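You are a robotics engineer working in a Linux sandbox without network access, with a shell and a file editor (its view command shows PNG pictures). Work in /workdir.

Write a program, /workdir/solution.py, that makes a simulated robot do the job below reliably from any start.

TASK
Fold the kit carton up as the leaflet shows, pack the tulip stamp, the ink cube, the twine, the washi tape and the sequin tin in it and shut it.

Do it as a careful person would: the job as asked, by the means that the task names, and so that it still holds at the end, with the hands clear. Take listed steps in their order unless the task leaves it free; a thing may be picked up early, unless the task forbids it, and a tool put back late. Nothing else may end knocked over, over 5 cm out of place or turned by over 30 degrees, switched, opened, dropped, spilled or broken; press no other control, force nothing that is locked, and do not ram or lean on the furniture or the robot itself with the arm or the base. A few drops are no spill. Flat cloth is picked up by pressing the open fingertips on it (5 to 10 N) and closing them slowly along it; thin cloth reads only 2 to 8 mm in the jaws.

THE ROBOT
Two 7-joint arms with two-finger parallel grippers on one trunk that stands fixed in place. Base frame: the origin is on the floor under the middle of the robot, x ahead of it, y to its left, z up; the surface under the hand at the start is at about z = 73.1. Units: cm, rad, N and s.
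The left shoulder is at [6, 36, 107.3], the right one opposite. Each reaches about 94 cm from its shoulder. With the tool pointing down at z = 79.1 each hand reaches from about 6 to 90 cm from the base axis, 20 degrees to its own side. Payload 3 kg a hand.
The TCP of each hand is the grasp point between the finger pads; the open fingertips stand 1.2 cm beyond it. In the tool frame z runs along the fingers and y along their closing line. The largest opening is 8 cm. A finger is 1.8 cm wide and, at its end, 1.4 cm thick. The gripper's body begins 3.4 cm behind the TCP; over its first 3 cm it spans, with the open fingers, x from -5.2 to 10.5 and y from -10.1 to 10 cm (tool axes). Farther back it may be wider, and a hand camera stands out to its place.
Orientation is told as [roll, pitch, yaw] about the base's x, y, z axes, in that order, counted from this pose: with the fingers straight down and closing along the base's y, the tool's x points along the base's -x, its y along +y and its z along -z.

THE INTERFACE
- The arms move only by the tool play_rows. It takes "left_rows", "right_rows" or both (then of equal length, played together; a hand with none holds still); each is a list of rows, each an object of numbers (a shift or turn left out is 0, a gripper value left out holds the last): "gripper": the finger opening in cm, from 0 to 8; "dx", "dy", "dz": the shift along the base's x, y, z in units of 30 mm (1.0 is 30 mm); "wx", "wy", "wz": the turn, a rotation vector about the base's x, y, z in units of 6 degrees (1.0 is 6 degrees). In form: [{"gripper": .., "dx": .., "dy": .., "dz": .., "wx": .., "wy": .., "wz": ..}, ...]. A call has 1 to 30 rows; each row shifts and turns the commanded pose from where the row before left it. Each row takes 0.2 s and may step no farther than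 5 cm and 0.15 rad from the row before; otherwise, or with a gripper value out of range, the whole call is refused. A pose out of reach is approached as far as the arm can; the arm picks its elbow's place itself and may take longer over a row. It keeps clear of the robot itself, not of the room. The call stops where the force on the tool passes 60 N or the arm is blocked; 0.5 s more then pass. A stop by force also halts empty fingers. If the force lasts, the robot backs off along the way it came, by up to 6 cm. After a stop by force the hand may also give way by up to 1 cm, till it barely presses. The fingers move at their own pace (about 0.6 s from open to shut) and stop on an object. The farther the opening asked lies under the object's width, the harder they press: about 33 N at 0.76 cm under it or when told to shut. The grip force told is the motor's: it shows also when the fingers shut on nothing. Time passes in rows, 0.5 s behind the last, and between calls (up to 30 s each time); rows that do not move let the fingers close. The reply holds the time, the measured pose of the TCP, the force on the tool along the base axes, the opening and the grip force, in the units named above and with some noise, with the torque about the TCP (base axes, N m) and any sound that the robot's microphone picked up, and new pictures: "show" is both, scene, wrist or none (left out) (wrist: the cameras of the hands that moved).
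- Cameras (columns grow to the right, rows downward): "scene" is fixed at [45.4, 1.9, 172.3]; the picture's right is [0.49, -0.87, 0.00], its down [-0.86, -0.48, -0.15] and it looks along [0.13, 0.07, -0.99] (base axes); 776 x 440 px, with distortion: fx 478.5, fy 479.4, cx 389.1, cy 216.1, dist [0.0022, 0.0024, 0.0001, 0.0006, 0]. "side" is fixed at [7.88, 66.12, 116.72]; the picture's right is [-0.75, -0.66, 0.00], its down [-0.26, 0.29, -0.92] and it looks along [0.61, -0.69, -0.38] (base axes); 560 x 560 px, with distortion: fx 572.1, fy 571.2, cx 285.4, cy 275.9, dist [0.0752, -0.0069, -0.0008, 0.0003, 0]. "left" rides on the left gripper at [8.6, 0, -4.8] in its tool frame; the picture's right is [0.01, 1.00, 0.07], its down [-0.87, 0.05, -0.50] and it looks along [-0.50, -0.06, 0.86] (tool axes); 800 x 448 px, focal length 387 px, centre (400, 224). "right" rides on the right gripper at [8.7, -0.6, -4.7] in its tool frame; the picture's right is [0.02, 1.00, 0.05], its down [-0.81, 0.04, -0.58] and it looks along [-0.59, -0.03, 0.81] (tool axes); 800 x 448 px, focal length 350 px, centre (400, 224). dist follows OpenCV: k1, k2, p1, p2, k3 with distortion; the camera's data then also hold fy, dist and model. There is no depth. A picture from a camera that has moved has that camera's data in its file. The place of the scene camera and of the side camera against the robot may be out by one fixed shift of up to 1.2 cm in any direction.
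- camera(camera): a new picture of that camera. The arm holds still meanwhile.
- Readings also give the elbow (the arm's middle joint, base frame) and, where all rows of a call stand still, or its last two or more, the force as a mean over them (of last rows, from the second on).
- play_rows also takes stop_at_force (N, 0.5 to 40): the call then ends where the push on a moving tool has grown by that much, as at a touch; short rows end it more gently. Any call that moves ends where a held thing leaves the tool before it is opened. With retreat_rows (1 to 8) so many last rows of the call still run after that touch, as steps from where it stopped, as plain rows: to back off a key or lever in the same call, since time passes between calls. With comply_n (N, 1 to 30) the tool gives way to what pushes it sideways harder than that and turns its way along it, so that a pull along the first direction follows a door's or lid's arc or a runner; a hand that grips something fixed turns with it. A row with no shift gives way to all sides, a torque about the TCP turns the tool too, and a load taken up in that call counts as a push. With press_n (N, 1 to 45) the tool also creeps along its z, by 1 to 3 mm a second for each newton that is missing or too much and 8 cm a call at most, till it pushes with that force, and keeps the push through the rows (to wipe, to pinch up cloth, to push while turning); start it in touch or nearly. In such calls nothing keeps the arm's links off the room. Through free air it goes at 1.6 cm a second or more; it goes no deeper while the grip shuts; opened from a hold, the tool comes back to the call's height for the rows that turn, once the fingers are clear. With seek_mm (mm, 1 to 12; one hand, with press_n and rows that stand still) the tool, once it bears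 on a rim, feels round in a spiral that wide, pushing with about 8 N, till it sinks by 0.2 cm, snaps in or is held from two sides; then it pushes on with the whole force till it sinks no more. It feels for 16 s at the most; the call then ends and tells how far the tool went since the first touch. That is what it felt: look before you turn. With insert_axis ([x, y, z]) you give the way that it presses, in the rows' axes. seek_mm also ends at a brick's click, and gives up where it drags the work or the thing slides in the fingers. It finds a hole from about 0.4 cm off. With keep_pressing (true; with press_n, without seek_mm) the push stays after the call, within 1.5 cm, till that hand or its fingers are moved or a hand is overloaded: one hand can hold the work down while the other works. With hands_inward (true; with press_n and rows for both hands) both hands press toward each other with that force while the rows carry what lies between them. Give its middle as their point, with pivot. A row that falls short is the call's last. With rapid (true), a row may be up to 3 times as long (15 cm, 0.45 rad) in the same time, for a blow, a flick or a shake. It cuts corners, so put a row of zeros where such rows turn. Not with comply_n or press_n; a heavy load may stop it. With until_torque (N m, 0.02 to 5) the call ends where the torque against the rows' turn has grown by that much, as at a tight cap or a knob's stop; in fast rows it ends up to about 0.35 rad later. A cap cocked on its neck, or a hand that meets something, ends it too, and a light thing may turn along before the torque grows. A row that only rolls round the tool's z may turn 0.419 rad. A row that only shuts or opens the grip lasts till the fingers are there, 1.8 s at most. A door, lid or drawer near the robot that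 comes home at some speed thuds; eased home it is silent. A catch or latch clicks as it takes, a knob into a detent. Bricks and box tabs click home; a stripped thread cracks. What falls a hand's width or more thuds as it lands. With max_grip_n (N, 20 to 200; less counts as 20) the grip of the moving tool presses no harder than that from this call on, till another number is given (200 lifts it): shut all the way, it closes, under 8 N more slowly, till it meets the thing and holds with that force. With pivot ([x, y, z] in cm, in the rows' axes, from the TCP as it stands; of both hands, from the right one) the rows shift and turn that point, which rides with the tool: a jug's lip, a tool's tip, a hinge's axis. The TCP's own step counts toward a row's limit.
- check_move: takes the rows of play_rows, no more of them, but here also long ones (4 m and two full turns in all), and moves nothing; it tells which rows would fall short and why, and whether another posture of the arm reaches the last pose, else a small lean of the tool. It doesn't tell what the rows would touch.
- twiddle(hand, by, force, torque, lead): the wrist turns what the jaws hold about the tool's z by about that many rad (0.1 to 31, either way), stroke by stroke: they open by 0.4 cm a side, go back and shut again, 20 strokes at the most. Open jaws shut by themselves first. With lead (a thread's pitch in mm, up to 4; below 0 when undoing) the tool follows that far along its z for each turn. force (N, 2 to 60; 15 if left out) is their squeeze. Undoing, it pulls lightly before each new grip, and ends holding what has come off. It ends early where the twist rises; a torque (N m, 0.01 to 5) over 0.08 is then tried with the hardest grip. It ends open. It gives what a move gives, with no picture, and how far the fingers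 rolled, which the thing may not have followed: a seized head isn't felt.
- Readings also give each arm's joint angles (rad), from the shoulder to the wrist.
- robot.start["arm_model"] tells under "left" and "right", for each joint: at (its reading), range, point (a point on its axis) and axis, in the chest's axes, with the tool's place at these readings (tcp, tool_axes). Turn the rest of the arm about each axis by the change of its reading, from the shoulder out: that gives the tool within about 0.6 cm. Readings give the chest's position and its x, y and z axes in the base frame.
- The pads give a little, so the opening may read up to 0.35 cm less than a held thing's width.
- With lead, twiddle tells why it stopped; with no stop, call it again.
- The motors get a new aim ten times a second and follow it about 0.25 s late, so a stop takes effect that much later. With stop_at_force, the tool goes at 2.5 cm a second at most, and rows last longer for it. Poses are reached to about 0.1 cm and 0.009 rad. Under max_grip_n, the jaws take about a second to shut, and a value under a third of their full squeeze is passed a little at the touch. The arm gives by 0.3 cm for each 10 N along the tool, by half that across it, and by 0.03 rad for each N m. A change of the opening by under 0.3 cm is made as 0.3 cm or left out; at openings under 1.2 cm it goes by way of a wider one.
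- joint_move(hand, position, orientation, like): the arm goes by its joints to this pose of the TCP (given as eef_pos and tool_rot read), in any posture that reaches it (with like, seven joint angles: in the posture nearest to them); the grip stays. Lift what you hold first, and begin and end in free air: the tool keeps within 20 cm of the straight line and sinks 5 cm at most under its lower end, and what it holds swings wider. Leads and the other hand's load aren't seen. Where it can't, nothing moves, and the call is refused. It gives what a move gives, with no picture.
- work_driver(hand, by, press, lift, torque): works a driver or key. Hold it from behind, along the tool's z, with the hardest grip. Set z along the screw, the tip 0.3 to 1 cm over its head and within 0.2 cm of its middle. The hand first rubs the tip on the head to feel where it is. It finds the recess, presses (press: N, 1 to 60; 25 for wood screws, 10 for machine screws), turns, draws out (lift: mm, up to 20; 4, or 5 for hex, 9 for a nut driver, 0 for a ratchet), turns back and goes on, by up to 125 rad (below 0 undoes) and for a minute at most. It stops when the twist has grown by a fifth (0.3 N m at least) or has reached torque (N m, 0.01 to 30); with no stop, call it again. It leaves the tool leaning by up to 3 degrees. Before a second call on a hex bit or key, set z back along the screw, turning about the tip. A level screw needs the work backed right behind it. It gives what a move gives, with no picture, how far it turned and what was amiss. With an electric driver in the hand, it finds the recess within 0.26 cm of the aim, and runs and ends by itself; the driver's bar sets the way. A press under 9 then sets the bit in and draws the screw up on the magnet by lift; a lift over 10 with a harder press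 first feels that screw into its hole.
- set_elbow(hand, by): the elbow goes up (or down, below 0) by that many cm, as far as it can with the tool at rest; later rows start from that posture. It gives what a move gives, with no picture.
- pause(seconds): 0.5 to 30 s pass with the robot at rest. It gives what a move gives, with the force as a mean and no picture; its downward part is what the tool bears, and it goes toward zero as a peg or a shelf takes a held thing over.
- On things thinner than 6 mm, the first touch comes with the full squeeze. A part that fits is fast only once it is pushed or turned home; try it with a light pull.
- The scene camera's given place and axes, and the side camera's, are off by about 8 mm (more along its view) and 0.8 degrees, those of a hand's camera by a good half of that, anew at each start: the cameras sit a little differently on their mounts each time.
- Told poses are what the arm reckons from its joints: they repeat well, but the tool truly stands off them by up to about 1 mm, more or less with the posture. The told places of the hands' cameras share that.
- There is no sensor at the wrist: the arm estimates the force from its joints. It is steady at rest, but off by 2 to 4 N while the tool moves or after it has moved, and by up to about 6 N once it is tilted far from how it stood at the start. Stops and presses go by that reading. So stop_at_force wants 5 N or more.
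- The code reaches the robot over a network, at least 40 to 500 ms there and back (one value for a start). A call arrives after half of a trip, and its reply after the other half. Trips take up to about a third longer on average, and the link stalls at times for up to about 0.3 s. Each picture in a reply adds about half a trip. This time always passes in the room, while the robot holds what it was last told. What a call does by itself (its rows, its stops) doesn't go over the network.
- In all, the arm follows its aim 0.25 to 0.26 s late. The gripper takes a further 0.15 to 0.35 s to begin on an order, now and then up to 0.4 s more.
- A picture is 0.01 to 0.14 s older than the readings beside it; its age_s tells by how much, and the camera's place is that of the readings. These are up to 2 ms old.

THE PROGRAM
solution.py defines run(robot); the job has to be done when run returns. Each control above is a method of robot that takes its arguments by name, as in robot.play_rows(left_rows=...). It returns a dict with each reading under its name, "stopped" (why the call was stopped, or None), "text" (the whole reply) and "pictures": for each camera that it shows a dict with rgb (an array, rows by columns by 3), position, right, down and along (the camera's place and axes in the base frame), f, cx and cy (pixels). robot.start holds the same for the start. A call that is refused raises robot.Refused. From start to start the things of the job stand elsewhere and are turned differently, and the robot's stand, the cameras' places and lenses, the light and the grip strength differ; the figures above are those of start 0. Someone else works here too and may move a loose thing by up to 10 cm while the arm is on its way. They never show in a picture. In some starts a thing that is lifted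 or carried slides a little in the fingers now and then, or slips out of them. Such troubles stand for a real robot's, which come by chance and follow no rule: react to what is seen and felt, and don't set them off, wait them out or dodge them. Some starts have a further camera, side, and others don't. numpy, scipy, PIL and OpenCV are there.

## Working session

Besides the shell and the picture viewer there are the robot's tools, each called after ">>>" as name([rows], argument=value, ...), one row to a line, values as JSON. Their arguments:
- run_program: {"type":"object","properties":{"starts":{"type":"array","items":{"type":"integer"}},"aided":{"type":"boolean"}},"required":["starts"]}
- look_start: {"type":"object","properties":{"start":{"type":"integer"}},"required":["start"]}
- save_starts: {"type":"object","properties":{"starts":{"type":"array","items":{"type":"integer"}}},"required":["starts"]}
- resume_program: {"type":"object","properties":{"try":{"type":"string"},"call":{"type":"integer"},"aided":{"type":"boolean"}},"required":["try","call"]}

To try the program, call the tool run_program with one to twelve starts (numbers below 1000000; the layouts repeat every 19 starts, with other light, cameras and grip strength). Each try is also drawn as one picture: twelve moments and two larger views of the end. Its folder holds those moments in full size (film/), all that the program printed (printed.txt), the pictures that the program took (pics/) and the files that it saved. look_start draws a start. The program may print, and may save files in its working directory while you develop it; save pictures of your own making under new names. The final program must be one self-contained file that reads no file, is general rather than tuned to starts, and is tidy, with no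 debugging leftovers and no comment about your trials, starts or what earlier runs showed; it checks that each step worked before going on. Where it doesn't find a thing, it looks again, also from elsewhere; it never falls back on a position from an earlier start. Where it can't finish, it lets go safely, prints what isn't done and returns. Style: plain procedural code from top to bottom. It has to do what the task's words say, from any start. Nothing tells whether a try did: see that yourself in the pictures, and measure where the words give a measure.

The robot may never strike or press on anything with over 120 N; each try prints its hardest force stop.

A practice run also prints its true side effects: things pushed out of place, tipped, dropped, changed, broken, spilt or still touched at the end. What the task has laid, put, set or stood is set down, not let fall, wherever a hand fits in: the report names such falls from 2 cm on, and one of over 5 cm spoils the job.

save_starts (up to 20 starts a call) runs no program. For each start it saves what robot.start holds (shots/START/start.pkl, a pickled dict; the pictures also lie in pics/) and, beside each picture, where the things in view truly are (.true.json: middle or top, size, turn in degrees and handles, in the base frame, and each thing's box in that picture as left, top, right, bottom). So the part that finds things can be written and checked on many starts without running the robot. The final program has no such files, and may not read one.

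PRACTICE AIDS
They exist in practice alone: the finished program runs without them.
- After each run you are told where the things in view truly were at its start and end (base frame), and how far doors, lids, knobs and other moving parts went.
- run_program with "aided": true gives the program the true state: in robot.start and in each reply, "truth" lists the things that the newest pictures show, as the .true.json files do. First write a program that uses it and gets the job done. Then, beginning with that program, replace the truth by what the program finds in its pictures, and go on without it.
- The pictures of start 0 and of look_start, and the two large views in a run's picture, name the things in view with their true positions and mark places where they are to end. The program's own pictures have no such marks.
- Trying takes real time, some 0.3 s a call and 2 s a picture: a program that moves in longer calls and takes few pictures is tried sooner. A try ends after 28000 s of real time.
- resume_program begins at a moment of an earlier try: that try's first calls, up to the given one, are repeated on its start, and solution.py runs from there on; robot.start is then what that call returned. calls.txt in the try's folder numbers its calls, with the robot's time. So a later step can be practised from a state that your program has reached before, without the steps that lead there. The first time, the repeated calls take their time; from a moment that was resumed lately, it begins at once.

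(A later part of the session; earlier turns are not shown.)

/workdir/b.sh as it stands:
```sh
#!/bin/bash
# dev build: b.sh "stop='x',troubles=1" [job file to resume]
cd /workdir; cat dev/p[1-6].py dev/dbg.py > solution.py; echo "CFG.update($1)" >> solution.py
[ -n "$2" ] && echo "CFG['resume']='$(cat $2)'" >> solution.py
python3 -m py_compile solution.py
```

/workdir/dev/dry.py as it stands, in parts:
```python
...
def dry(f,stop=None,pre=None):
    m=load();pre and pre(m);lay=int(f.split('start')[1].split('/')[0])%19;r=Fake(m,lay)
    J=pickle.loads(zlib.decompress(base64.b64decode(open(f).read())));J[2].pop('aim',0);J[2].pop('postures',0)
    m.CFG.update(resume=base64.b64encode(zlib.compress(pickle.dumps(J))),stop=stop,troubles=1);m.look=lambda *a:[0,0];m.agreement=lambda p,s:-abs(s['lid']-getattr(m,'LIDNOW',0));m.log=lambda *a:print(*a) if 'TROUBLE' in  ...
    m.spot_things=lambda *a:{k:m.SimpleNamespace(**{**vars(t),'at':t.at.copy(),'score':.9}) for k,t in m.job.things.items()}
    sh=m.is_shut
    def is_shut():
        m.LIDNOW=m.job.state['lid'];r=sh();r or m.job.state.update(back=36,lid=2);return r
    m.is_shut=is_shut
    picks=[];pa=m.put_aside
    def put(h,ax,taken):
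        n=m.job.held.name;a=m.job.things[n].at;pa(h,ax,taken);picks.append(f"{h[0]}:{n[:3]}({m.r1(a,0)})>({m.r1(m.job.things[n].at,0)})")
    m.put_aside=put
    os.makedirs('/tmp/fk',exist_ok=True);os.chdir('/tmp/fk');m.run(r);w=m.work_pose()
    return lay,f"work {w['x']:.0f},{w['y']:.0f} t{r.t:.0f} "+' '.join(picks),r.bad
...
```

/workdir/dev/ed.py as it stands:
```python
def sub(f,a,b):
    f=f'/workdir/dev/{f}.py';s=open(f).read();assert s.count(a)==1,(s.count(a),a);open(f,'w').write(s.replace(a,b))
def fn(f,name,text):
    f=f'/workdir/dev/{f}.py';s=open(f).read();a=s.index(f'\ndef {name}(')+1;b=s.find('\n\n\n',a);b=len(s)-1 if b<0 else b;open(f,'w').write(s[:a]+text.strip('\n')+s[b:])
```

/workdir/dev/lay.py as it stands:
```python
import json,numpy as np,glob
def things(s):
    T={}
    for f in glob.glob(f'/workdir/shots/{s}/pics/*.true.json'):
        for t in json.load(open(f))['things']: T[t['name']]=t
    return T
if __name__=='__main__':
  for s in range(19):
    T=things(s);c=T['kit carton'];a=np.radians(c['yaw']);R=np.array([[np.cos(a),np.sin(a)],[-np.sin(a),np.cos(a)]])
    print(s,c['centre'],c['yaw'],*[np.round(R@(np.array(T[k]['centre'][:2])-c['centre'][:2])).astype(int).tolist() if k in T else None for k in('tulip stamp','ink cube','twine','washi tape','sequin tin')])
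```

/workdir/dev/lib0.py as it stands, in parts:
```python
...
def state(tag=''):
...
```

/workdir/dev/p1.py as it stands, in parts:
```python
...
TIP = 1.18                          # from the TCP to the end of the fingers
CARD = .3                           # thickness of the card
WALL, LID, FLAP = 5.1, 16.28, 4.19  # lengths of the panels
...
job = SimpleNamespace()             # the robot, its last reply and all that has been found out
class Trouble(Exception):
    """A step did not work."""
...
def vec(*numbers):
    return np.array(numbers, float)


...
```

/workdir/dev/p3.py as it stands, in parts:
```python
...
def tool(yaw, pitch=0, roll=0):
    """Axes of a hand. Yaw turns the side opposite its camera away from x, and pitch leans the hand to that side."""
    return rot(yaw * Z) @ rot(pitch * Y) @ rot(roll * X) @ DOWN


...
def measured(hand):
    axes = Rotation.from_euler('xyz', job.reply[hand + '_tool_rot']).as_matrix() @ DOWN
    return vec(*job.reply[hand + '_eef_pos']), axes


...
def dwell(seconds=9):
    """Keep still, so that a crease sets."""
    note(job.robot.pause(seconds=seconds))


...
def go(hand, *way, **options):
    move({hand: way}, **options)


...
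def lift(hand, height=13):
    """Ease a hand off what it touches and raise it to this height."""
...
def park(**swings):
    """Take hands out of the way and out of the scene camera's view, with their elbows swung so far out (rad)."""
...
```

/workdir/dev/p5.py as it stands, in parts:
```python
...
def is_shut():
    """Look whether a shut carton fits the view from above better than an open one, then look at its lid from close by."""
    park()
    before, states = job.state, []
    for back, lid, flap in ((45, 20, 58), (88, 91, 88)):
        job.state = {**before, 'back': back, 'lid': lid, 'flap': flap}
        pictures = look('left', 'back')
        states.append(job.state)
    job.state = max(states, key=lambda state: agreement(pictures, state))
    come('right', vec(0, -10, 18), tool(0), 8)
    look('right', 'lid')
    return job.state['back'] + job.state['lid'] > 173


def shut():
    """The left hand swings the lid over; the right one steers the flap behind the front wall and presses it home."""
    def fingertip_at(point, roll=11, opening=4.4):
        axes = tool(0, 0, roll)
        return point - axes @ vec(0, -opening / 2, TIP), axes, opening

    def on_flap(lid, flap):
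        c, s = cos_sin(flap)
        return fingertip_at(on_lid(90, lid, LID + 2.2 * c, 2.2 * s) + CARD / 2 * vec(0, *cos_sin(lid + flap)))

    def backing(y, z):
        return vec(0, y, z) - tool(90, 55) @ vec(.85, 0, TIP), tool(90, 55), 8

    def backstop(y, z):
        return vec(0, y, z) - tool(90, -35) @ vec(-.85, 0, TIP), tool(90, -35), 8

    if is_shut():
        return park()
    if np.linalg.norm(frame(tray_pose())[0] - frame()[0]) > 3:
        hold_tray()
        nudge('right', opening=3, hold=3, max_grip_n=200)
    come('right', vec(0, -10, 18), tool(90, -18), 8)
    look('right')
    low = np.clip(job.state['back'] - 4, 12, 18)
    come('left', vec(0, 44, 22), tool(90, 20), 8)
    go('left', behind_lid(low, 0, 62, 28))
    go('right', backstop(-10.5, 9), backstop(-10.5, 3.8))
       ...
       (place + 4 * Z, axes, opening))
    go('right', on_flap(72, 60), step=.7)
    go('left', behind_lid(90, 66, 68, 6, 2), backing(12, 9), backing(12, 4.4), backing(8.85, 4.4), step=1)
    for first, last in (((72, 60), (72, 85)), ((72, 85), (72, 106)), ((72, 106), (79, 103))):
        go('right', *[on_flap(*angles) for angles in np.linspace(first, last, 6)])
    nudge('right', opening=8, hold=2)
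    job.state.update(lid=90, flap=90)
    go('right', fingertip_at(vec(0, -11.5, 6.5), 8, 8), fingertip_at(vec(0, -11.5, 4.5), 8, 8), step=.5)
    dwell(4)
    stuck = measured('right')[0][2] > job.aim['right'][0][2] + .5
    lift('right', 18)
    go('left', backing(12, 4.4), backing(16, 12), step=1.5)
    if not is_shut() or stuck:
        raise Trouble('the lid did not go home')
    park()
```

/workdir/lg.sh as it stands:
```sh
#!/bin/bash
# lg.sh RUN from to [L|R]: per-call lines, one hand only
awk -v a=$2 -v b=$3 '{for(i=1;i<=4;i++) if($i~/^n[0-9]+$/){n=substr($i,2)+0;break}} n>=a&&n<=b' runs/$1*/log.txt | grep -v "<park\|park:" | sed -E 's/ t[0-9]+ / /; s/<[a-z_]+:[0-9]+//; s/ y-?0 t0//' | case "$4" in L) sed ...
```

```bash
cd /workdir/dev && python3 - <<'E'
from ed import *
sub('p5','''def is_shut():
    """Look whether a shut carton fits the view from above better than an open one, then look at its lid from close by."""''','''def lid_ajar():
    """The angle by which the lid stands open: an open and a shut carton are tried on the view from above."""''')
sub('p5',"    return job.state['back'] + job.state['lid'] > 173","    return 180 - job.state['back'] - job.state['lid']")
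sub('p5','''def shut():
    """The left hand swings the lid over; the right one steers the flap behind the front wall and presses it home."""''','''def tuck_lid():
    """The left hand swings the lid over, and the right one steers the flap in behind the front wall."""''')
sub('p5','''    if is_shut():
        return park()
''','')
sub('p5','''    dwell(4)
    stuck = measured('right')[0][2] > job.aim['right'][0][2] + .5
    lift('right', 18)
    go('left', backing(12, 4.4), backing(16, 12), step=1.5)
    if not is_shut() or stuck:
        raise Trouble('the lid did not go home')
    park()
''','''    dwell(4)
    lift('right', 18)
    go('left', backing(12, 4.4), backing(16, 12), step=1.5)


def shut():
    """Tuck the lid in and press it home."""
    if lid_ajar() > 7:
        tuck_lid()
        if lid_ajar() > 12:
            raise Trouble('the flap did not go in')
    home = vec(0, -5.3, WALL + CARD + TIP)
    go('right', (home + 6 * Z, tool(0), 0), hold=3)
    go('right', (home - .25 * Z, tool(0), 0), step=.3)
    dwell(4)
    stuck = measured('right')[0][2] > job.state['z'] + home[2] + .5
    lift('right', 18)
    if lid_ajar() > 7 or stuck:
        raise Trouble('the lid did not go home')
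    park()
''')
s=open('dry.py').read()
s=s.replace("""    sh=m.is_shut
    def is_shut():
        m.LIDNOW=m.job.state['lid'];r=sh();r or m.job.state.update(back=36,lid=2);return r
    m.is_shut=is_shut""","""    sh=m.lid_ajar
    def lid_ajar():
        m.LIDNOW=m.job.state['lid'];r=sh();r<7 or m.job.state.update(back=36,lid=2);return r
    m.lid_ajar=lid_ajar""")
open('dry.py','w').write(s)
E
cd ..; ./b.sh "troubles=3" runs/078_start217/job12_642.b64
```

```text
(no output)
```

>>> resume_program(try="078_start217", call=641, aided=true)

```text
start 217: the program ran to its end; ended at 1765 s after 60 calls; force stops 0; side effects: none; picture: runs/079_start217/film.png
truly, at the start (base frame, cm): kit carton middle [55.6, -7.4, 74.1], turned -3.0 degrees; tulip stamp middle [64.6, 24.8, 75.2], turned 92.0 degrees; kit carton inside top [55.6, -7.2, 74.3], turned -3.0 degrees; ink cube middle [75.5, -5.6, 74.9], turned -165.0 degrees; twine middle [78.5, -13.1, 74.9], turned 49.0 degrees; washi tape middle [78.9, 8.7, 74.8], turned -41.0 degrees; sequin tin middle [86.8, -26.8, 74.9], turned -170.0 degrees; kit carton lid middle [56.6, 14.5, 74.1], turned to 0.0 degrees (shut 90.0, open 0.0); kit carton left lid wing middle [47.0, 15.3, 74.1], turned to 0.0 degrees (shut 90.0, open 0.0); kit carton lid flap middle [57.1, 24.8, 74.1], turned to -0.0 degrees (shut 90.0, open 0.0); kit carton back wall middle [56.1, 3.8, 74.1], turned to -0.0 degrees (shut 90.0, open 0.0); kit carton left back ear middle [45.4, 4.3, 74.1], turned to 0.0 degrees (shut 90.0, open 0.0); kit carton right lid wing middle [66.3, 14.4, 74.1], turned to 0.0 degrees (shut 90.0, open 0.0); kit carton right back ear middle [66.8, 3.3, 74.1], turned to 0.0 degrees (shut 90.0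, open 0.0); kit carton inner wall middle [54.7, -24.3, 74.1], turned to 0.0 degrees (shut 90.0, open 0.0); kit carton wall top middle [54.9, -21.5, 74.1], turned to 0.0 degrees (shut 90.0, open 0.0)
truly, at the end (base frame, cm): kit carton middle [54.4, -10.6, 74.1], turned -1.0 degrees; tulip stamp middle [50.0, -10.3, 75.2], turned 179.0 degrees; kit carton inside top [54.4, -10.4, 74.2], turned -1.0 degrees; ink cube middle [54.6, -10.5, 75.2], turned 179.0 degrees; twine middle [59.0, -10.5, 75.2], turned 18.0 degrees; washi tape middle [54.0, -15.4, 75.1], turned -147.0 degrees; sequin tin middle [54.4, -5.0, 75.2], turned -81.0 degrees; model desk top middle [53.1, -63.0, 74.4], turned -107.0 degrees; model tulip middle [65.0, -50.4, 77.4], turned -64.0 degrees; model drawer unit middle [65.6, -59.6, 76.8], turned -102.0 degrees; model book chest middle [54.5, -75.0, 75.7], turned -127.0 degrees; model window wall middle [71.7, -41.4, 80.1], turned 26.0 degrees; wall rack middle [70.6, -44.5, 75.2], turned -64.0 degrees; kit carton wall top middle [54.3, -19.0, 79.2], turned to 89.9 degrees (shut 90.0, open 0.0)
truly, parts that move: kit carton lid turns from 90 (shut) to 0 (open) degrees: 0 at the start, -2.6 to 94.1 on the way, 94.1 at the end; kit carton left lid wing turns from 90 (shut) to 0 (open) degrees: 0 at the start, 0 to 162.1 on the way, 96.5 at the end; kit carton lid flap turns from 90 (shut) to 0 (open) degrees: -0 at the start, -0 to 102.2 on the way, 85.7 at the end; kit carton back wall turns from 90 (shut) to 0 (open) degrees: -0 at the start, -1.3 to 90.5 on the way, 87.5 at the end; kit carton left back ear turns from 90 (shut) to 0 (open) degrees: 0 at the start, -49.5 to 154 on the way, 89.5 at the end; kit carton right lid wing turns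 from 90 (shut) to 0 (open) degrees: 0 at the start, 0 to 160.7 on the way, 95.6 at the end; kit carton right back ear turns from 90 (shut) to 0 (open) degrees: 0 at the start, -48.7 to 152.6 on the way, 89.5 at the end; kit carton inner wall turns from 90 (shut) to 0 (open) degrees: 0 at the start, 0 to 109.5 on the way, 89.3 at the end
The carton is folded, packed and shut.
```

```bash
cd /workdir && ./lg.sh 079 664 9999 R | grep -v "lift\|travel" | cut -c1-150; sed -n 75,300p dev/p1.py
```

```text
  n664 tuck_lid:1370 R[0.03,-6.47,14.52] F[-1,-1,-0] g4.4 C[-0.0,0.0,0.1]
  n665 tuck_lid:1372 R[0.05,-6.51,10.46] F[-0,0,4] g4.4 C[-0.0,0.4,0.1] lid=72 wash[54.1,-12.6,1.1]t0 ink [54.6,-7.7,1.2]t0 tuli[49.9,-7.6,1.2]t0 twin
  n666 tuck_lid:1373 R[0.05,-6.58,10.52] F[-0,-1,3] g4.42 C[-0.0,0.0,0.1] fla=64 wash[54.1,-12.9,1.1]t0 tuli[49.9,-7.9,1.2]t0 twin[58.9,-8.1,1.2]t0 se
  n667 tuck_lid:1375 R[0.05,-5.80,9.92] F[-0,-3,3] g4.44 C[-0.0,-0.3,0.1] bac=86 lid=77 fla=82 ink [54.6,-8.2,1.2]t0
  n668 tuck_lid:1375 R[0.00,-5.09,9.65] F[-1,-5,3] g4.46 C[-0.0,-0.2,0.1] nbe=89 fla=102
  n669 tuck_lid:1375 R[0.06,-5.45,7.84] F[-1,-6,6] g4.49 C[0.1,-0.1,0.1] lid=85 fla=96
  n670 tuck_lid:1376 R[0.02,-5.30,7.74] F[-1,-1,4] g8.0 C[0.1,-0.5,0.1] lid=82 fla=92 wash[54.1,-13.4,1.1]t0 ink [54.6,-8.5,1.2]t0 tuli[50.0,-8.3,1.2]
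  n671 tuck_lid:1378 R[0.19,-7.56,6.85] F[-4,0,18] g7.94 C[0.2,-2.6,0.1] y-1 t0 lid=88 fla=90 wash[54.2,-15.5,1.1]t0 ink [54.8,-10.5,1.2]t0 tuli[50.1,
  n672 dwell:436 R[0.03,-7.59,6.20] F[-1,1,4] g7.99 C[0.1,-2.5,0.1] y-1 t0 lid=92 fla=88
  n674 tuck_lid:1381 R[0.04,-7.60,17.94] F[-2,2,2] g7.99 C[0.1,-2.5,0.1] y-1 t0
look n681 lid_ajar seen167 err[-0.06,-0.24] y0.2 bac=85 lid=21 fla=58
look n683 lid_ajar seen204 err[-0.03,-0.22] y0.1 lid=87 nw=83 fla=88
look n686 lid_ajar seen162 err[-0.08,-0.09] y0.0 !nw=84/96
  n687 shut:1391 R[0.06,-5.15,12.46] F[-1,0,2] g0.0 C[0.1,0.1,0.1]
  n688 shut:1392 R[0.13,-5.12,6.24] F[-2,2,2] g0.0 C[0.1,0.1,0.1] lid=94 fla=86
  n689 dwell:436 R[0.13,-5.13,6.25] F[-1,2,3] g0.0 C[0.1,0.1,0.1]
look n695 lid_ajar seen182 err[-0.06,-0.23] y0.3 lid=21 fla=58
look n697 lid_ajar seen203 err[-0.03,-0.22] y0.1 lid=88 fla=88
look n700 lid_ajar seen170 err[-0.07,-0.09] y0.0 !nw=84/96
END 702 1764.7
        'lid': ('back', (0, 13.78), Y, whole([(7.75, 13.78), (7.75, 30.06)])),
        'flap': ('lid', (0, 30.06), Y, whole([(7.1, 30.06), (5.95, 34.25)]))}
    side = [(8.17, -8.32), (13.27, -8.32), (13.27, 8.32), (8.17, 8.32)]
    ear = [(8.49, 8.32), (13.1, 8.32), (13.1, 12.3), (12.1, 14.2), (8.49, 14.2)]
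    wing = [(7.75, 14.25), (9.2, 14.9), (10.3, 16), (11.2, 17.4), (11.9, 19.2), (11.9, 27.7), (7.75, 29.3)]
    tab = [(2.85, -19.3), (2.85, -19.6), (6.15, -19.6), (6.15, -19.3)]
    for name, s in (('near', -1), ('far', 1)):
        panels[name + ' side'] = ('floor', (s * 8.17, 0), s * X, vec(*side) * (s, 1))
        panels[name + ' front ear'] = (name + ' side', (0, -8.32), -Y, vec(*ear) * (s, -1))
        panels[name + ' back ear'] = (name + ' side', (0, 8.32), Y, vec(*ear) * (s, 1))
        panels[name + ' wing'] = ('lid', (s * 7.72, 0), s * X, vec(*wing) * (s, 1))
        panels[name + ' tab'] = ('inner', (0, -19.3), -Y, vec(*tab) * (s, 1))
    return panels


def rim(outline):
    """Points along an outline: on the card's lower face, on its upper face, and a little farther along."""
    corners = vec(*outline)
    here, ahead = [], []
    for a, b in zip(corners, np.roll(corners, -1, 0)):
        points = np.linspace(a, b, int(np.linalg.norm(b - a) / .5) + 2)[:-1]
        here.append(points)
        ahead.append(points + .1 * (b - a) / np.linalg.norm(b - a))
    return np.stack([np.insert(np.vstack(p), 2, z, 1) for p, z in ((here, 0), (here, CARD), (ahead, 0))])


PLAN = grid((10, -75), (110, 75), COARSE)      # the cells of all maps, in the base frame
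PANELS = die_cut()
RIMS = {name: rim(panel[3]) for name, panel in PANELS.items()}
CUTS = np.cumsum([points.shape[1] for points in RIMS.values()])[:-1]


def frame(state=None):
    """Origin and axes of the carton's frame in the base frame."""
    state = state or job.state
    return vec(state['x'], state['y'], state['z']), rot(state['yaw'] * Z)


def carton_rims(state):
    """The rims of all panels in the base frame, folded to the angles in state."""
    placed = {None: frame(state)}
    for name, (parent, crease, way, _) in PANELS.items():
        origin, axes = placed[parent]
        if state[name]:
            crease, fold = vec(*crease, CARD / 2), rot(state[name] * vec(way[1], -way[0], 0))
            origin, axes = origin + axes @ (crease - fold @ crease), axes @ fold
        placed[name] = origin, axes
    return np.concatenate([placed[name][0] + RIMS[name] @ placed[name][1].T for name in PANELS], 1)


def fill_panels(shape, pixels):
    mask = np.zeros(shape[:2], np.uint8)
    for panel in np.split(pixels[:2], CUTS, 1):
        hull = cv2.convexHull(np.round(np.clip(panel, -9999, 9999) * 8).astype(np.int32).reshape(-1, 2))
        cv2.fillConvexPoly(mask, hull, 1, shift=3)
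    return mask


def cells(points):
    """Column and row on the maps of points of the base frame."""
    return (points[..., :2] - PLAN[0, 0])[..., ::-1] / COARSE


def footprint(state):
    return fill_panels(PLAN.shape, cells(carton_rims(state)))


# ---------------------------------------------------------------- seeing the carton

def camera_pose(picture, state):
    """Place and axes of a picture's camera, with the error of its mount taken out."""
    error = vec(*[state[picture['name'], i] for i in range(6)])
    axes = np.column_stack([picture['right'], picture['down'], picture['along']])
    return picture['position'] + axes @ error[:3], axes @ rot(error[3:])


def project(picture, points, state=None):
    """Pixels of points of the base frame."""
    place, axes = camera_pose(picture, state or job.state)
    seen = (points - place) @ axes
    flat = seen[..., :2] / np.maximum(seen[..., 2:], 1)
    if 'dist' in picture:
        k1, k2, p1, p2, k3 = picture['dist']
        r2 = np.minimum((flat ** 2).sum(-1, keepdims=True), 2)
        flat = flat * (1 + r2 * (k1 + r2 * (k2 + r2 * k3)) + 2 * flat @ vec([p2], [p1])) + r2 * vec(p2, p1)
    return flat * (picture['f'], picture.get('fy', picture['f'])) + (picture['cx'] - .5, picture['cy'] - .5)


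def sample(image, pixels, outside=0):
    """An image's values at a list or a grid of pixels."""
    grid = np.clip(pixels, -9, 9999).astype(np.float32).reshape(-1, pixels.shape[-2], 2)
    values = cv2.remap(image, grid, None, cv2.INTER_LINEAR, borderValue=(outside,) * 4)
    return values.reshape(pixels.shape[:-1] + image.shape[2:])


def from_above(picture, points, height):
    """The picture's colours at these points, so high over the table; 0 where it doesn't show them."""
    rgb = picture['rgb']
    if picture['name'] in HANDS:
        rgb = rgb[:int(.72 * len(rgb))]     # the fingers fill the rest
    pixels = project(picture, np.insert(points, 2, job.state['z'] + height, -1))
    shown = ((pixels > 1) & (pixels < vec(*rgb.shape[1::-1]) - 2)).all(-1, keepdims=True)
    return sample(rgb.astype(np.float32), pixels) * shown


def warmth(rgb):
    """High on the card, low on the table, and in between on the robot."""
    rgb = cv2.GaussianBlur(rgb.astype(np.float32), (0, 0), 1)
    return (rgb[..., 0] - rgb[..., 2]) / (rgb.sum(-1) + 30)


def silhouette(picture, state):
    return fill_panels(picture['rgb'].shape, project(picture, carton_rims(state), state))


def mark_card(picture):
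    """Add to a picture where it shows card (1) or table (-1), and the edges between them with their normals."""
    tone = warmth(picture['rgb'])
    mask = silhouette(picture, job.state)
    around = cv2.dilate(mask, np.ones((61, 61), np.uint8)) > mask
    card = np.percentile(tone[mask > 0] if mask.any() else tone, 60)
    table = np.percentile(tone[around] if around.any() else tone, 25)
    tone = (tone - table) / np.clip(card - table, .12, .35) - .5
    inside = (tone > 0).astype(np.uint8)
    rows, columns = np.nonzero(inside - cv2.erode(inside, None))
    slope = np.column_stack([g[rows, columns] for g in np.gradient(tone)[::-1]])
    steep = np.linalg.norm(slope, axis=1, keepdims=True) + 1e-6
    normals = -slope / steep
    pixels = np.column_stack([columns, rows]) + normals * tone[rows, columns, None] / steep
    sharp = np.flatnonzero(steep[:, 0] > .08)[:30000]
    pixels, normals = np.vstack([pixels[sharp], (0, 0)]), np.vstack([normals[sharp], (0, 0)])
    real = (sample(tone, pixels + 3 * normals) < -.2) & (sample(tone, pixels - 3 * normals) > .15)
    real[-1] = True
    picture['card'] = (tone > .2).astype(int) - (tone < -.3)
    picture['edges'] = cKDTree(np.hstack([pixels, 30 * normals])[real])


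def agreement(pictures, state):
    """How many more pixels of card than of table the pictures show where state has the carton."""
    return sum((picture['card'] * silhouette(picture, state)).sum() for picture in pictures)


def match(picture, state, reach):
    """Pair the outline that state predicts with the edges seen within reach (cm) of it."""
    rims = carton_rims(state)
    pixels = project(picture, rims, state)
    mask = fill_panels(picture['rgb'].shape, pixels)
    along = pixels[2] - pixels[0]
    normals = along[:, ::-1] * (1, -1) / (np.linalg.norm(along, axis=1, keepdims=True) + 1e-9)
    index = np.tile(np.arange(len(normals)), 2)
    normals = np.vstack([normals, -normals])
    face = (((pixels[1] - pixels[0])[index] * normals).sum(1) > 0).astype(int)
    at = pixels[face, index]
    bare = (sample(mask, at + 2.5 * normals, 1) == 0) & (sample(mask, at + 6 * normals, 1) == 0)
    face, index, at, normals = face[bare], index[bare], at[bare], normals[bare]
    size = np.linalg.norm(rims[0, index] - picture['position'], axis=1) / picture['f']
    gap, nearest = picture['edges'].query(np.hstack([at, 30 * normals]))
    found = picture['edges'].data[nearest]
    agree = (found[:, 2:] * normals).sum(1) > 25
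    miss = np.linalg.norm(found[:, :2] - at, axis=1) / (reach / size + 1.5)
    across = ((found[:, :2] - at) * normals).sum(1) / (reach / size + 1)
    weight = agree * (miss < 2.5) * np.clip(1 - across ** 2, 0, 1)
    return face, index, found[:, :2], normals, weight


def fit(pictures, state, spread, reaches=(2, 2, 1, 1, .5, .5, .25, .15, .15)):
    """Move the entries of state named in spread (their uncertainty) until the outline fits the pictures.

    Gives the new state, and how many cm of the outline were seen where they belong.
    """
    for picture in pictures:
        if 'edges' not in picture:
            mark_card(picture)

    def moved(shift):
        return {**state, **{key: state[key] + s * spread[key] for key, s in zip(spread, shift)}}

    def errors(shift):
        trial = moved(shift)
        rims = carton_rims(trial)
        return np.concatenate([4 * shift] + [
            weight * ((project(picture, rims[face, index], trial) - found) * normals).sum(1)
            for picture, (face, index, found, normals, weight) in zip(pictures, pairs)])

    shift = np.zeros(len(spread))
    for reach in reaches:
        pairs = [match(picture, moved(shift), reach) for picture in pictures]
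        now = errors(shift)
        slopes = np.column_stack([(errors(shift + step) - now) / .01 for step in .01 * np.eye(len(shift))])
        shift -= np.linalg.lstsq(slopes, now, rcond=None)[0]
    seen = np.zeros(len(carton_rims(state)[0]))
    for _, index, _, _, weight in pairs:
        np.maximum.at(seen, index, weight)
    return moved(shift), seen.sum() / 2


def search(picture, yaws, radius=999):
    """The carton's likeliest pose in a picture, within a radius of where it was."""
    beyond = np.linalg.norm(PLAN - frame()[0][:2], axis=-1) > radius
    card = np.clip(warmth(from_above(picture, PLAN, 0)) / .1, -1, 1)
    row, column = np.array(card.shape) // 2
    best = -np.inf, None
    for yaw in yaws:
        shape = footprint({**job.state, 'x': PLAN[row, column, 0], 'y': PLAN[row, column, 1], 'yaw': yaw})
        score = cv2.filter2D(card, -1, 3. * shape - 2 * cv2.dilate(shape, disc(6)), borderType=cv2.BORDER_CONSTANT)
        score[beyond] = -np.inf
        if score.max() > best[0]:
            x, y = PLAN.reshape(-1, 2)[score.argmax()]
            best = score.max(), {**job.state, 'x': x, 'y': y, 'yaw': yaw}
    return best[1]
```

```bash
cd /workdir/dev && python3 - <<'E'
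from ed import *
sub('p5',"home = vec(0, -5.3, WALL + CARD + TIP)","home = vec(0, -5.3, WALL + CARD + TIP + .2)")
sub('p5',"(home - .25 * Z, tool(0), 0)","(home, tool(0), 0)")
sub('p5',"job.state['z'] + home[2] + .5","job.aim['right'][0][2] + .4")
E
sed -n 26,155p p5.py; awk '/^def raise_back/,/^def lid_ajar/' p5.py
```

```text
def break_crease(hand, name, crease, width, axes, first=24, second=45):
    """Push against a flat panel's edge and lift it by friction, twice, so that it stays a little up."""
    way = PANELS[name][2]
    axes = rot(2 * np.cross(Z, way)) @ axes

    def at(out, height):
        return vec(*crease, height) + out * way - corner(axes, way), axes, 0

    def load(push, force):
        go(hand, at(width + .3, .5), at(width + .2, .03), at(width - push, .03), step=.3)
        for _ in range(3):
            felt = job.reply[hand + '_contact_force'] @ frame()[1] @ way
            if felt > force:
                break
            push += min(.6, (force + 3 - felt) / 14)
            go(hand, at(width - push, .03), step=.3)
        return push

    go(hand, at(width + 1, 11))
    look(hand, name)
    for _ in range(3):
        if job.state[name] > 11:
            return
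        go(hand, at(width + 1, 1))
        push = load(.45, 8)
        go(hand, *[at(width * c - push, width * s) for c, s in map(cos_sin, np.linspace(3, first, 8))])
        go(hand, at(width + 1, 1.5), at(width + 1, .6), step=.5)
        push = load(max(.4, push - .3), 5)
        go(hand, *[at(width * c - push + .14 * s, width * s - .4) for c, s in map(cos_sin, np.linspace(7, second, 12))],
           step=.4)
        job.state[name] = .6 * (second - 15)
        go(hand, at(width + 1, width * cos_sin(second)[1]), at(width + 1, 11), step=1.2)
        look(hand, name)
    require(hand, 9, name)


def fold_over(hand, name, crease, width, axes, angle, tilt):
    """Push a panel over to this angle and keep it there; it springs back to three fifths of that."""
    way = PANELS[name][2]

    def at(out, height):
        tilted = axes @ rot(tilt * np.clip(1.5 * (width - out) / width, 0, 1) * Y)
        return vec(*crease, height) + out * way - corner(tilted, way), tilted, 0

    def behind(angle):
        c, s = cos_sin(angle)
        if angle < 90:
            return at(width * c - .15 * s, max(.3, width * s - .9))
        return at((width - 1) * c - .15 * s, .15 + (width - 1) * s - .05 * c)

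    go(hand, at(width + 1, 11))
    look(hand)
    go(hand, at(width + 1, 1.3))
    go(hand, at(width + 1, .3), *map(behind, np.linspace(17, 90, 14)), *map(behind, np.linspace(90, angle, 12)), step=.6)
    dwell()
    job.state[name] = .57 * angle
    go(hand, *map(behind, np.linspace(angle, 90, 6)), at(1.5, width), at(1.5, 11), step=1.2)


def raise_sides():
    sides = [s for s in ENDS if job.state[ENDS[s] + ' side'] < 70]
    park(left=.5, right=1.4)
    come('left', vec(0, 13, 14), tool(90, 35), 8)
    come('right', vec(-12, -15, 14), tool(90, -20), 0)
    look('right')
    hold_down('left', 0, 2, tool(90, 35))
    for s in sides:
        if job.state[ENDS[s] + ' side'] < 12:
            go('right', (vec(12 * s, -15, 14), tool(90, -20), 0))
            break_crease('right', ENDS[s] + ' side', (8.17 * s, -6.5), WALL, tool(90, -15))
            go('right', (vec(12 * s, -15, 14), tool(90, -20), 0))
    go('right', (vec(-12, -15, 14), tool(90, -20), 0))
    lift('left')
    hold_down('left', -.7, 10.5, tool(0, 5))
    for s in sides:
        fold_over('right', ENDS[s] + ' side', (8.17 * s, -7), WALL, tool(90, -20), 163, -10)
        job.state.update({ENDS[s] + ' front ear': -25, ENDS[s] + ' back ear': -25})     # the floor levers them outward
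    go('right', (vec(0, -14, 16), tool(90, -15), 8))
    lift('left')
    require('right', 70, 'near side', 'far side')


def fold_ear(hand, name, side, end):
    """Sweep an ear inward with one finger, then pinch it against its side wall."""
    def behind(angle, out=0, rise=0):
        c, s = cos_sin(angle)
        ear, face = vec(-side * s, end * c, 0), vec(side * c, end * s, 0)
        c, s = cos_sin(np.clip(angle, 5, 90))
        axes = tool(np.degrees(np.arctan2(-end * s, -side * c)), -10)
        tip = vec(8.17 * side, 8.32 * end, 1.5 + rise) + 3.9 * ear + (.15 + out) * face
        return tip - 4 * vec(-side * s, end * c, 0) - axes @ vec(-.85, 0, TIP), axes, 8

    go(hand, behind(5, 5, 9), behind(5, 5))
    go(hand, *map(behind, np.linspace(5, 133, 20)), step=.8)
    place, axes, _ = behind(133)
    inward = (7.53 * side - place[0]) * X
    go(hand, *[(place + f * inward, axes, 8 - 6.26 * f) for f in np.linspace(.1, 1, 10)], hold=4)
    dwell()
    job.state[name] = 90
    go(hand, (place, axes, 3), *map(behind, (133, 120, 105, 90, 80)), behind(80, rise=9), step=1.5)


def fold_front_ears():
    come('left', vec(0, 18, 13), tool(0, 5), 8)
    come('right', vec(0, -14, 16), tool(90, -15), 8)
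    look('right')
    hold_down('left', 0, 18, tool(0, 5))
    for s in (1, -1):
        if job.state[ENDS[s] + ' front ear'] < 60:
            look('right')
            fold_ear('right', ENDS[s] + ' front ear', s, -1)
    go('right', (vec(0, -16, 16), tool(90, -15), 8))
    lift('left')
    require('right', 60, 'near front ear', 'far front ear')


def fold_back_ears():
    come('right', vec(0, -14, 16), tool(90, -15), 8)
    come('left', vec(-8, 22, 14), tool(0, -10), 8)
    look('right')
    hold_down('right', 0, -12, tool(90, -20))
    for s in (-1, 1):
        if job.state[ENDS[s] + ' back ear'] < 60:
            look('left')
            fold_ear('left', ENDS[s] + ' back ear', s, 1)
    go('left', (vec(0, 20, 16), tool(-45, 0), 8))
    lift('right')
    require('left', 60, 'near back ear', 'far back ear')


def raise_back():
    """Tip the tray so that the lid leaves the table, slip the fingers under it and push the back wall up."""
    lean, along = (62, 14) if job.state['flap'] > 30 else (55, 18.5)
    place, axes, _ = behind_lid(11, 0, lean, along)
    hold_tray()
    come('left', vec(0, 39, 18), tool(90, 20), 8)
    go('left', (vec(0, 39, place[2]), axes, 8))
    tip_tray(14)
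    go('left', (place, axes, 8), step=2)
    tip_tray(0)
    go('left', *[behind_lid(*angles, lean, along) for angles in np.linspace((11, 0), (90, 13), 20)])
    dwell()
    job.state['back'] = 35
    go('left', *[behind_lid(*angles, lean, along) for angles in np.linspace((90, 13), (18, 0), 16)],
       behind_lid(18, 0, lean, 25))
    free_tray()
    require('right', 18, 'back')


def lay_lid_back():
    """Press the lid on the table, where its wings and flap can be creased."""
    axes = tool(90, 20)
    way = [(on_lid(back, 0, 14, CARD / 2) - corner(axes, Y), axes, 8) for back in (*range(50, 4, -4), 4, 3, 2, 1, 0)]
    come('left', vec(0, 24, 23), axes, 8)
    go('left', *way)
    job.state['back'] = 3
    lift('left')


def fold_wings():
    wings = [s for s in ENDS if job.state[ENDS[s] + ' wing'] < 80]
    if job.state['back'] > 15:
        hold_tray()
        lay_lid_back()
        free_tray()
    park(left=.3, right=1)
    come('left', vec(0, 38, 16), tool(0, 5), 0)
    come('right', vec(0, 12, 16), tool(90, -18), 8)
    look('right')
    hold_down('right', 0, 16.3, tool(90, -18), 1.5)
    if job.state['flap'] < 12:
        break_crease('left', 'flap', (0, 30.06), FLAP, tool(0, 5), 27, 50)
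    for s in wings[::-1]:
        if job.state[ENDS[s] + ' wing'] < 12:
            go('left', (vec(12 * s, 36, 14), tool(90, 20), 0))
            break_crease('left', ENDS[s] + ' wing', (7.72 * s, 26.3), 4.18, tool(90, 20), 27, 50)
            go('left', (vec(12 * s, 36, 14), tool(90, 20), 0))
    lift('right', 6)
    hold_down('right', 0, 13.6, tool(90, -18))
    for s in wings:
        go('left', (vec(12 * s, 36, 14), tool(90, 20), 0))
        fold_over('left', ENDS[s] + ' wing', (7.72 * s, 25.5), 4.18, tool(90, 18), 166, 3)
        go('left', (vec(9 * s, 36, 14), tool(90, 20), 0))
    go('left', (vec(0, 36, 18), tool(90, 25), 8))
    lift('right', 16)
    require('left', 80, 'near wing', 'far wing')


def fold_flap():
    come('left', vec(0, 38, 14), tool(0), 0)
    if job.state['flap'] < 10:
        come('right', vec(0, 12, 16), tool(90, -18), 8)
        hold_down('right', 0, 16.3, tool(90, -18), 1.5)
        break_crease('left', 'flap', (0, 30.06), FLAP, tool(0, 5), 27, 50)
        lift('right', 16)
    hold_tray()
    fold_over('left', 'flap', (0, 30.06), FLAP, tool(0, 5), 95, 0)
    go('left', (vec(0, 36, 16), tool(0), 8))
    free_tray()
    look('left', 'back')
    require('left', 35, 'flap')


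def lid_ajar():
```

```bash
cd /workdir && cat > final.sh <<'E'
#!/bin/bash
cat dev/p[1-6].py | grep -v '#D$' > solution.py && python3 -m py_compile solution.py
E
chmod +x final.sh; ./final.sh; wc solution.py; grep -n -i "debug\|truth\|open(\|#D\|trial run\|start [0-9]" solution.py; awk 'length>120' solution.py | wc -l; awk 'length>125' solution.py | wc -l; python3 - <<'E'
import ast,re
s=open('/workdir/solution.py').read();t=ast.parse(s)
names=[n.name for n in ast.walk(t) if isinstance(n,ast.FunctionDef)]+[x.id for n in t.body if isinstance(n,ast.Assign) for tt in n.targets for x in ast.walk(tt) if isinstance(x,ast.Name)]
print('unused:',[n for n in set(names) if len(re.findall(r'\b'+n+r'\b',s))<2])
for f in ast.walk(t):
    if isinstance(f,ast.FunctionDef):
        st={x.id for x in ast.walk(f) if isinstance(x,ast.Name) and isinstance(x.ctx,ast.Store)};ld={x.id for x in ast.walk(f) if isinstance(x,ast.Name) and isinstance(x.ctx,ast.Load)}
        if st-ld-{'_'}: print(f.name,st-ld-{'_'})
E
grep -n "#" solution.py | cut -c1-150 | grep -v -- "-----"; awk 'length>120{print FNR": "$0}' solution.py
```

```text
 1453  9035 67272 solution.py
10
2
unused: ['run']
match {'gap'}
plan_grip {'side'}
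15:HANDS = {'left': 1, 'right': -1}    # and the side of the robot that each is on
16:ENDS = {-1: 'near', 1: 'far'}       # the carton's sides along its x, as the robot sees them
17:DOWN = np.diag([-1., 1., -1.])      # the tool's axes with the fingers straight down
18:TIP = 1.18                          # from the TCP to the end of the fingers
19:CARD = .3                           # thickness of the card
20:WALL, LID, FLAP = 5.1, 16.28, 4.19  # lengths of the panels
21:FINE, COARSE = .15, .5              # pitches of the views from above
22:CARRY = 8.6                         # height of the TCP at which a thing clears the carton's walls
23:EMPTY = 1.2                         # jaws that shut farther than this hold none of the things
26:          'twine': ((3.8,), 1), 'sequin tin': ((4.5,), 1)}      # usual size of the top, and its symmetry
28:         'washi tape': (0, -4.45), 'sequin tin': (0, 5.25)}     # a cross, clear of the lid's wings and flap
30:job = SimpleNamespace()             # the robot, its last reply and all that has been found out
101:PLAN = grid((10, -75), (110, 75), COARSE)      # the cells of all maps, in the base frame
174:        rgb = rgb[:int(.72 * len(rgb))]     # the fingers fill the rest
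470:            done = int(row[1]) - 1 if row else 0    # card that slides out of the jaws is no reason to stop
756:        if job.reply['stopped']:    # it rests, but stands on its side
818:            put_aside(hand, axes, cv2.dilate(footprint(job.state), disc(13 / COARSE)) > 0)   # to take it upright
1046:        job.state.update({ENDS[s] + ' front ear': -25, ENDS[s] + ' back ear': -25})     # the floor levers them outward
1167:    squeeze = np.linspace((gap, -9), (.9, 0), 8)    # the roll lifts the tabs, which drag on the floor
329:     job.room = (cv2.distanceTransform(1 - large, cv2.DIST_L2, 5) - cv2.distanceTransform(large, cv2.DIST_L2, 5)) * COARSE
379:     allowed = np.interp(sample(job.room, cells(points)), (-4, -3.5, 0), (0, .9, 1)) * (mean(colours[..., 1] == 0, 2) < .01)
451:             paths[hand] += [(place + f * shift, rot(f * twist) @ held, opening) for f in np.linspace(0, 1, count + 1)[1:]]
459:                 *(b[0] - a[0]) / 3, *turn_between(a[1], b[1]) / 6, np.clip(b[2], 0, 8))))) for a, b in zip(path, path[1:])]
1023:     go(hand, at(width + 1, .3), *map(behind, np.linspace(17, 90, 14)), *map(behind, np.linspace(90, angle, 12)), step=.6)
1154:         go('right', inner_finger_at(vec(0, -5, 3), 8), *[inner_finger_at(vec(0, y - 8.9, 4.5), y) for y in np.linspace(8, 4, 9)],
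1162:     """Squeeze the inner wall against the ears. Keep its tabs over their slots with a fingertip, and press with the palm."""
1173:         go('right', at(-8.4, 1, 1.25, -8), *[at(y, -depth, 1.25, roll) for y, roll in ((-8.6, -9), (-9.2, -12), (-8.2, -8))],
1359:     go('left', *[behind_lid(90, lid, 60, np.interp(lid, (30, 46), (14, 6))) for lid in (10, 15, 20, 25, *range(30, 47, 2))])
1398: FOLDS = [raise_sides, fold_front_ears, fold_back_ears, raise_front, lock_front, raise_back, fold_wings, fold_flap, raise_back]
```

```bash
cd /workdir && ls && wc -l solution.py && awk 'length>120{print FILENAME":"FNR": "$0}' dev/p[1-6].py
```

```text
__pycache__
b.sh
dev
final.sh
jobs
last.sh
lg.sh
mk.sh
mont.py
pics
runs
shots
sm.sh
solution.py
start0
v
x.sh
1453 solution.py
dev/p2.py:45:     job.room = (cv2.distanceTransform(1 - large, cv2.DIST_L2, 5) - cv2.distanceTransform(large, cv2.DIST_L2, 5)) * COARSE
dev/p2.py:95:     allowed = np.interp(sample(job.room, cells(points)), (-4, -3.5, 0), (0, .9, 1)) * (mean(colours[..., 1] == 0, 2) < .01)
dev/p3.py:58:             paths[hand] += [(place + f * shift, rot(f * twist) @ held, opening) for f in np.linspace(0, 1, count + 1)[1:]]
dev/p3.py:66:                 *(b[0] - a[0]) / 3, *turn_between(a[1], b[1]) / 6, np.clip(b[2], 0, 8))))) for a, b in zip(path, path[1:])]
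dev/p5.py:79:     go(hand, at(width + 1, .3), *map(behind, np.linspace(17, 90, 14)), *map(behind, np.linspace(90, angle, 12)), step=.6)
dev/p5.py:210:         go('right', inner_finger_at(vec(0, -5, 3), 8), *[inner_finger_at(vec(0, y - 8.9, 4.5), y) for y in np.linspace(8, 4, 9)],
dev/p5.py:218:     """Squeeze the inner wall against the ears. Keep its tabs over their slots with a fingertip, and press with the palm."""
dev/p5.py:229:         go('right', at(-8.4, 1, 1.25, -8), *[at(y, -depth, 1.25, roll) for y, roll in ((-8.6, -9), (-9.2, -12), (-8.2, -8))],
dev/p5.py:415:     go('left', *[behind_lid(90, lid, 60, np.interp(lid, (30, 46), (14, 6))) for lid in (10, 15, 20, 25, *range(30, 47, 2))])
dev/p6.py:5: FOLDS = [raise_sides, fold_front_ears, fold_back_ears, raise_front, lock_front, raise_back, fold_wings, fold_flap, raise_back]
```

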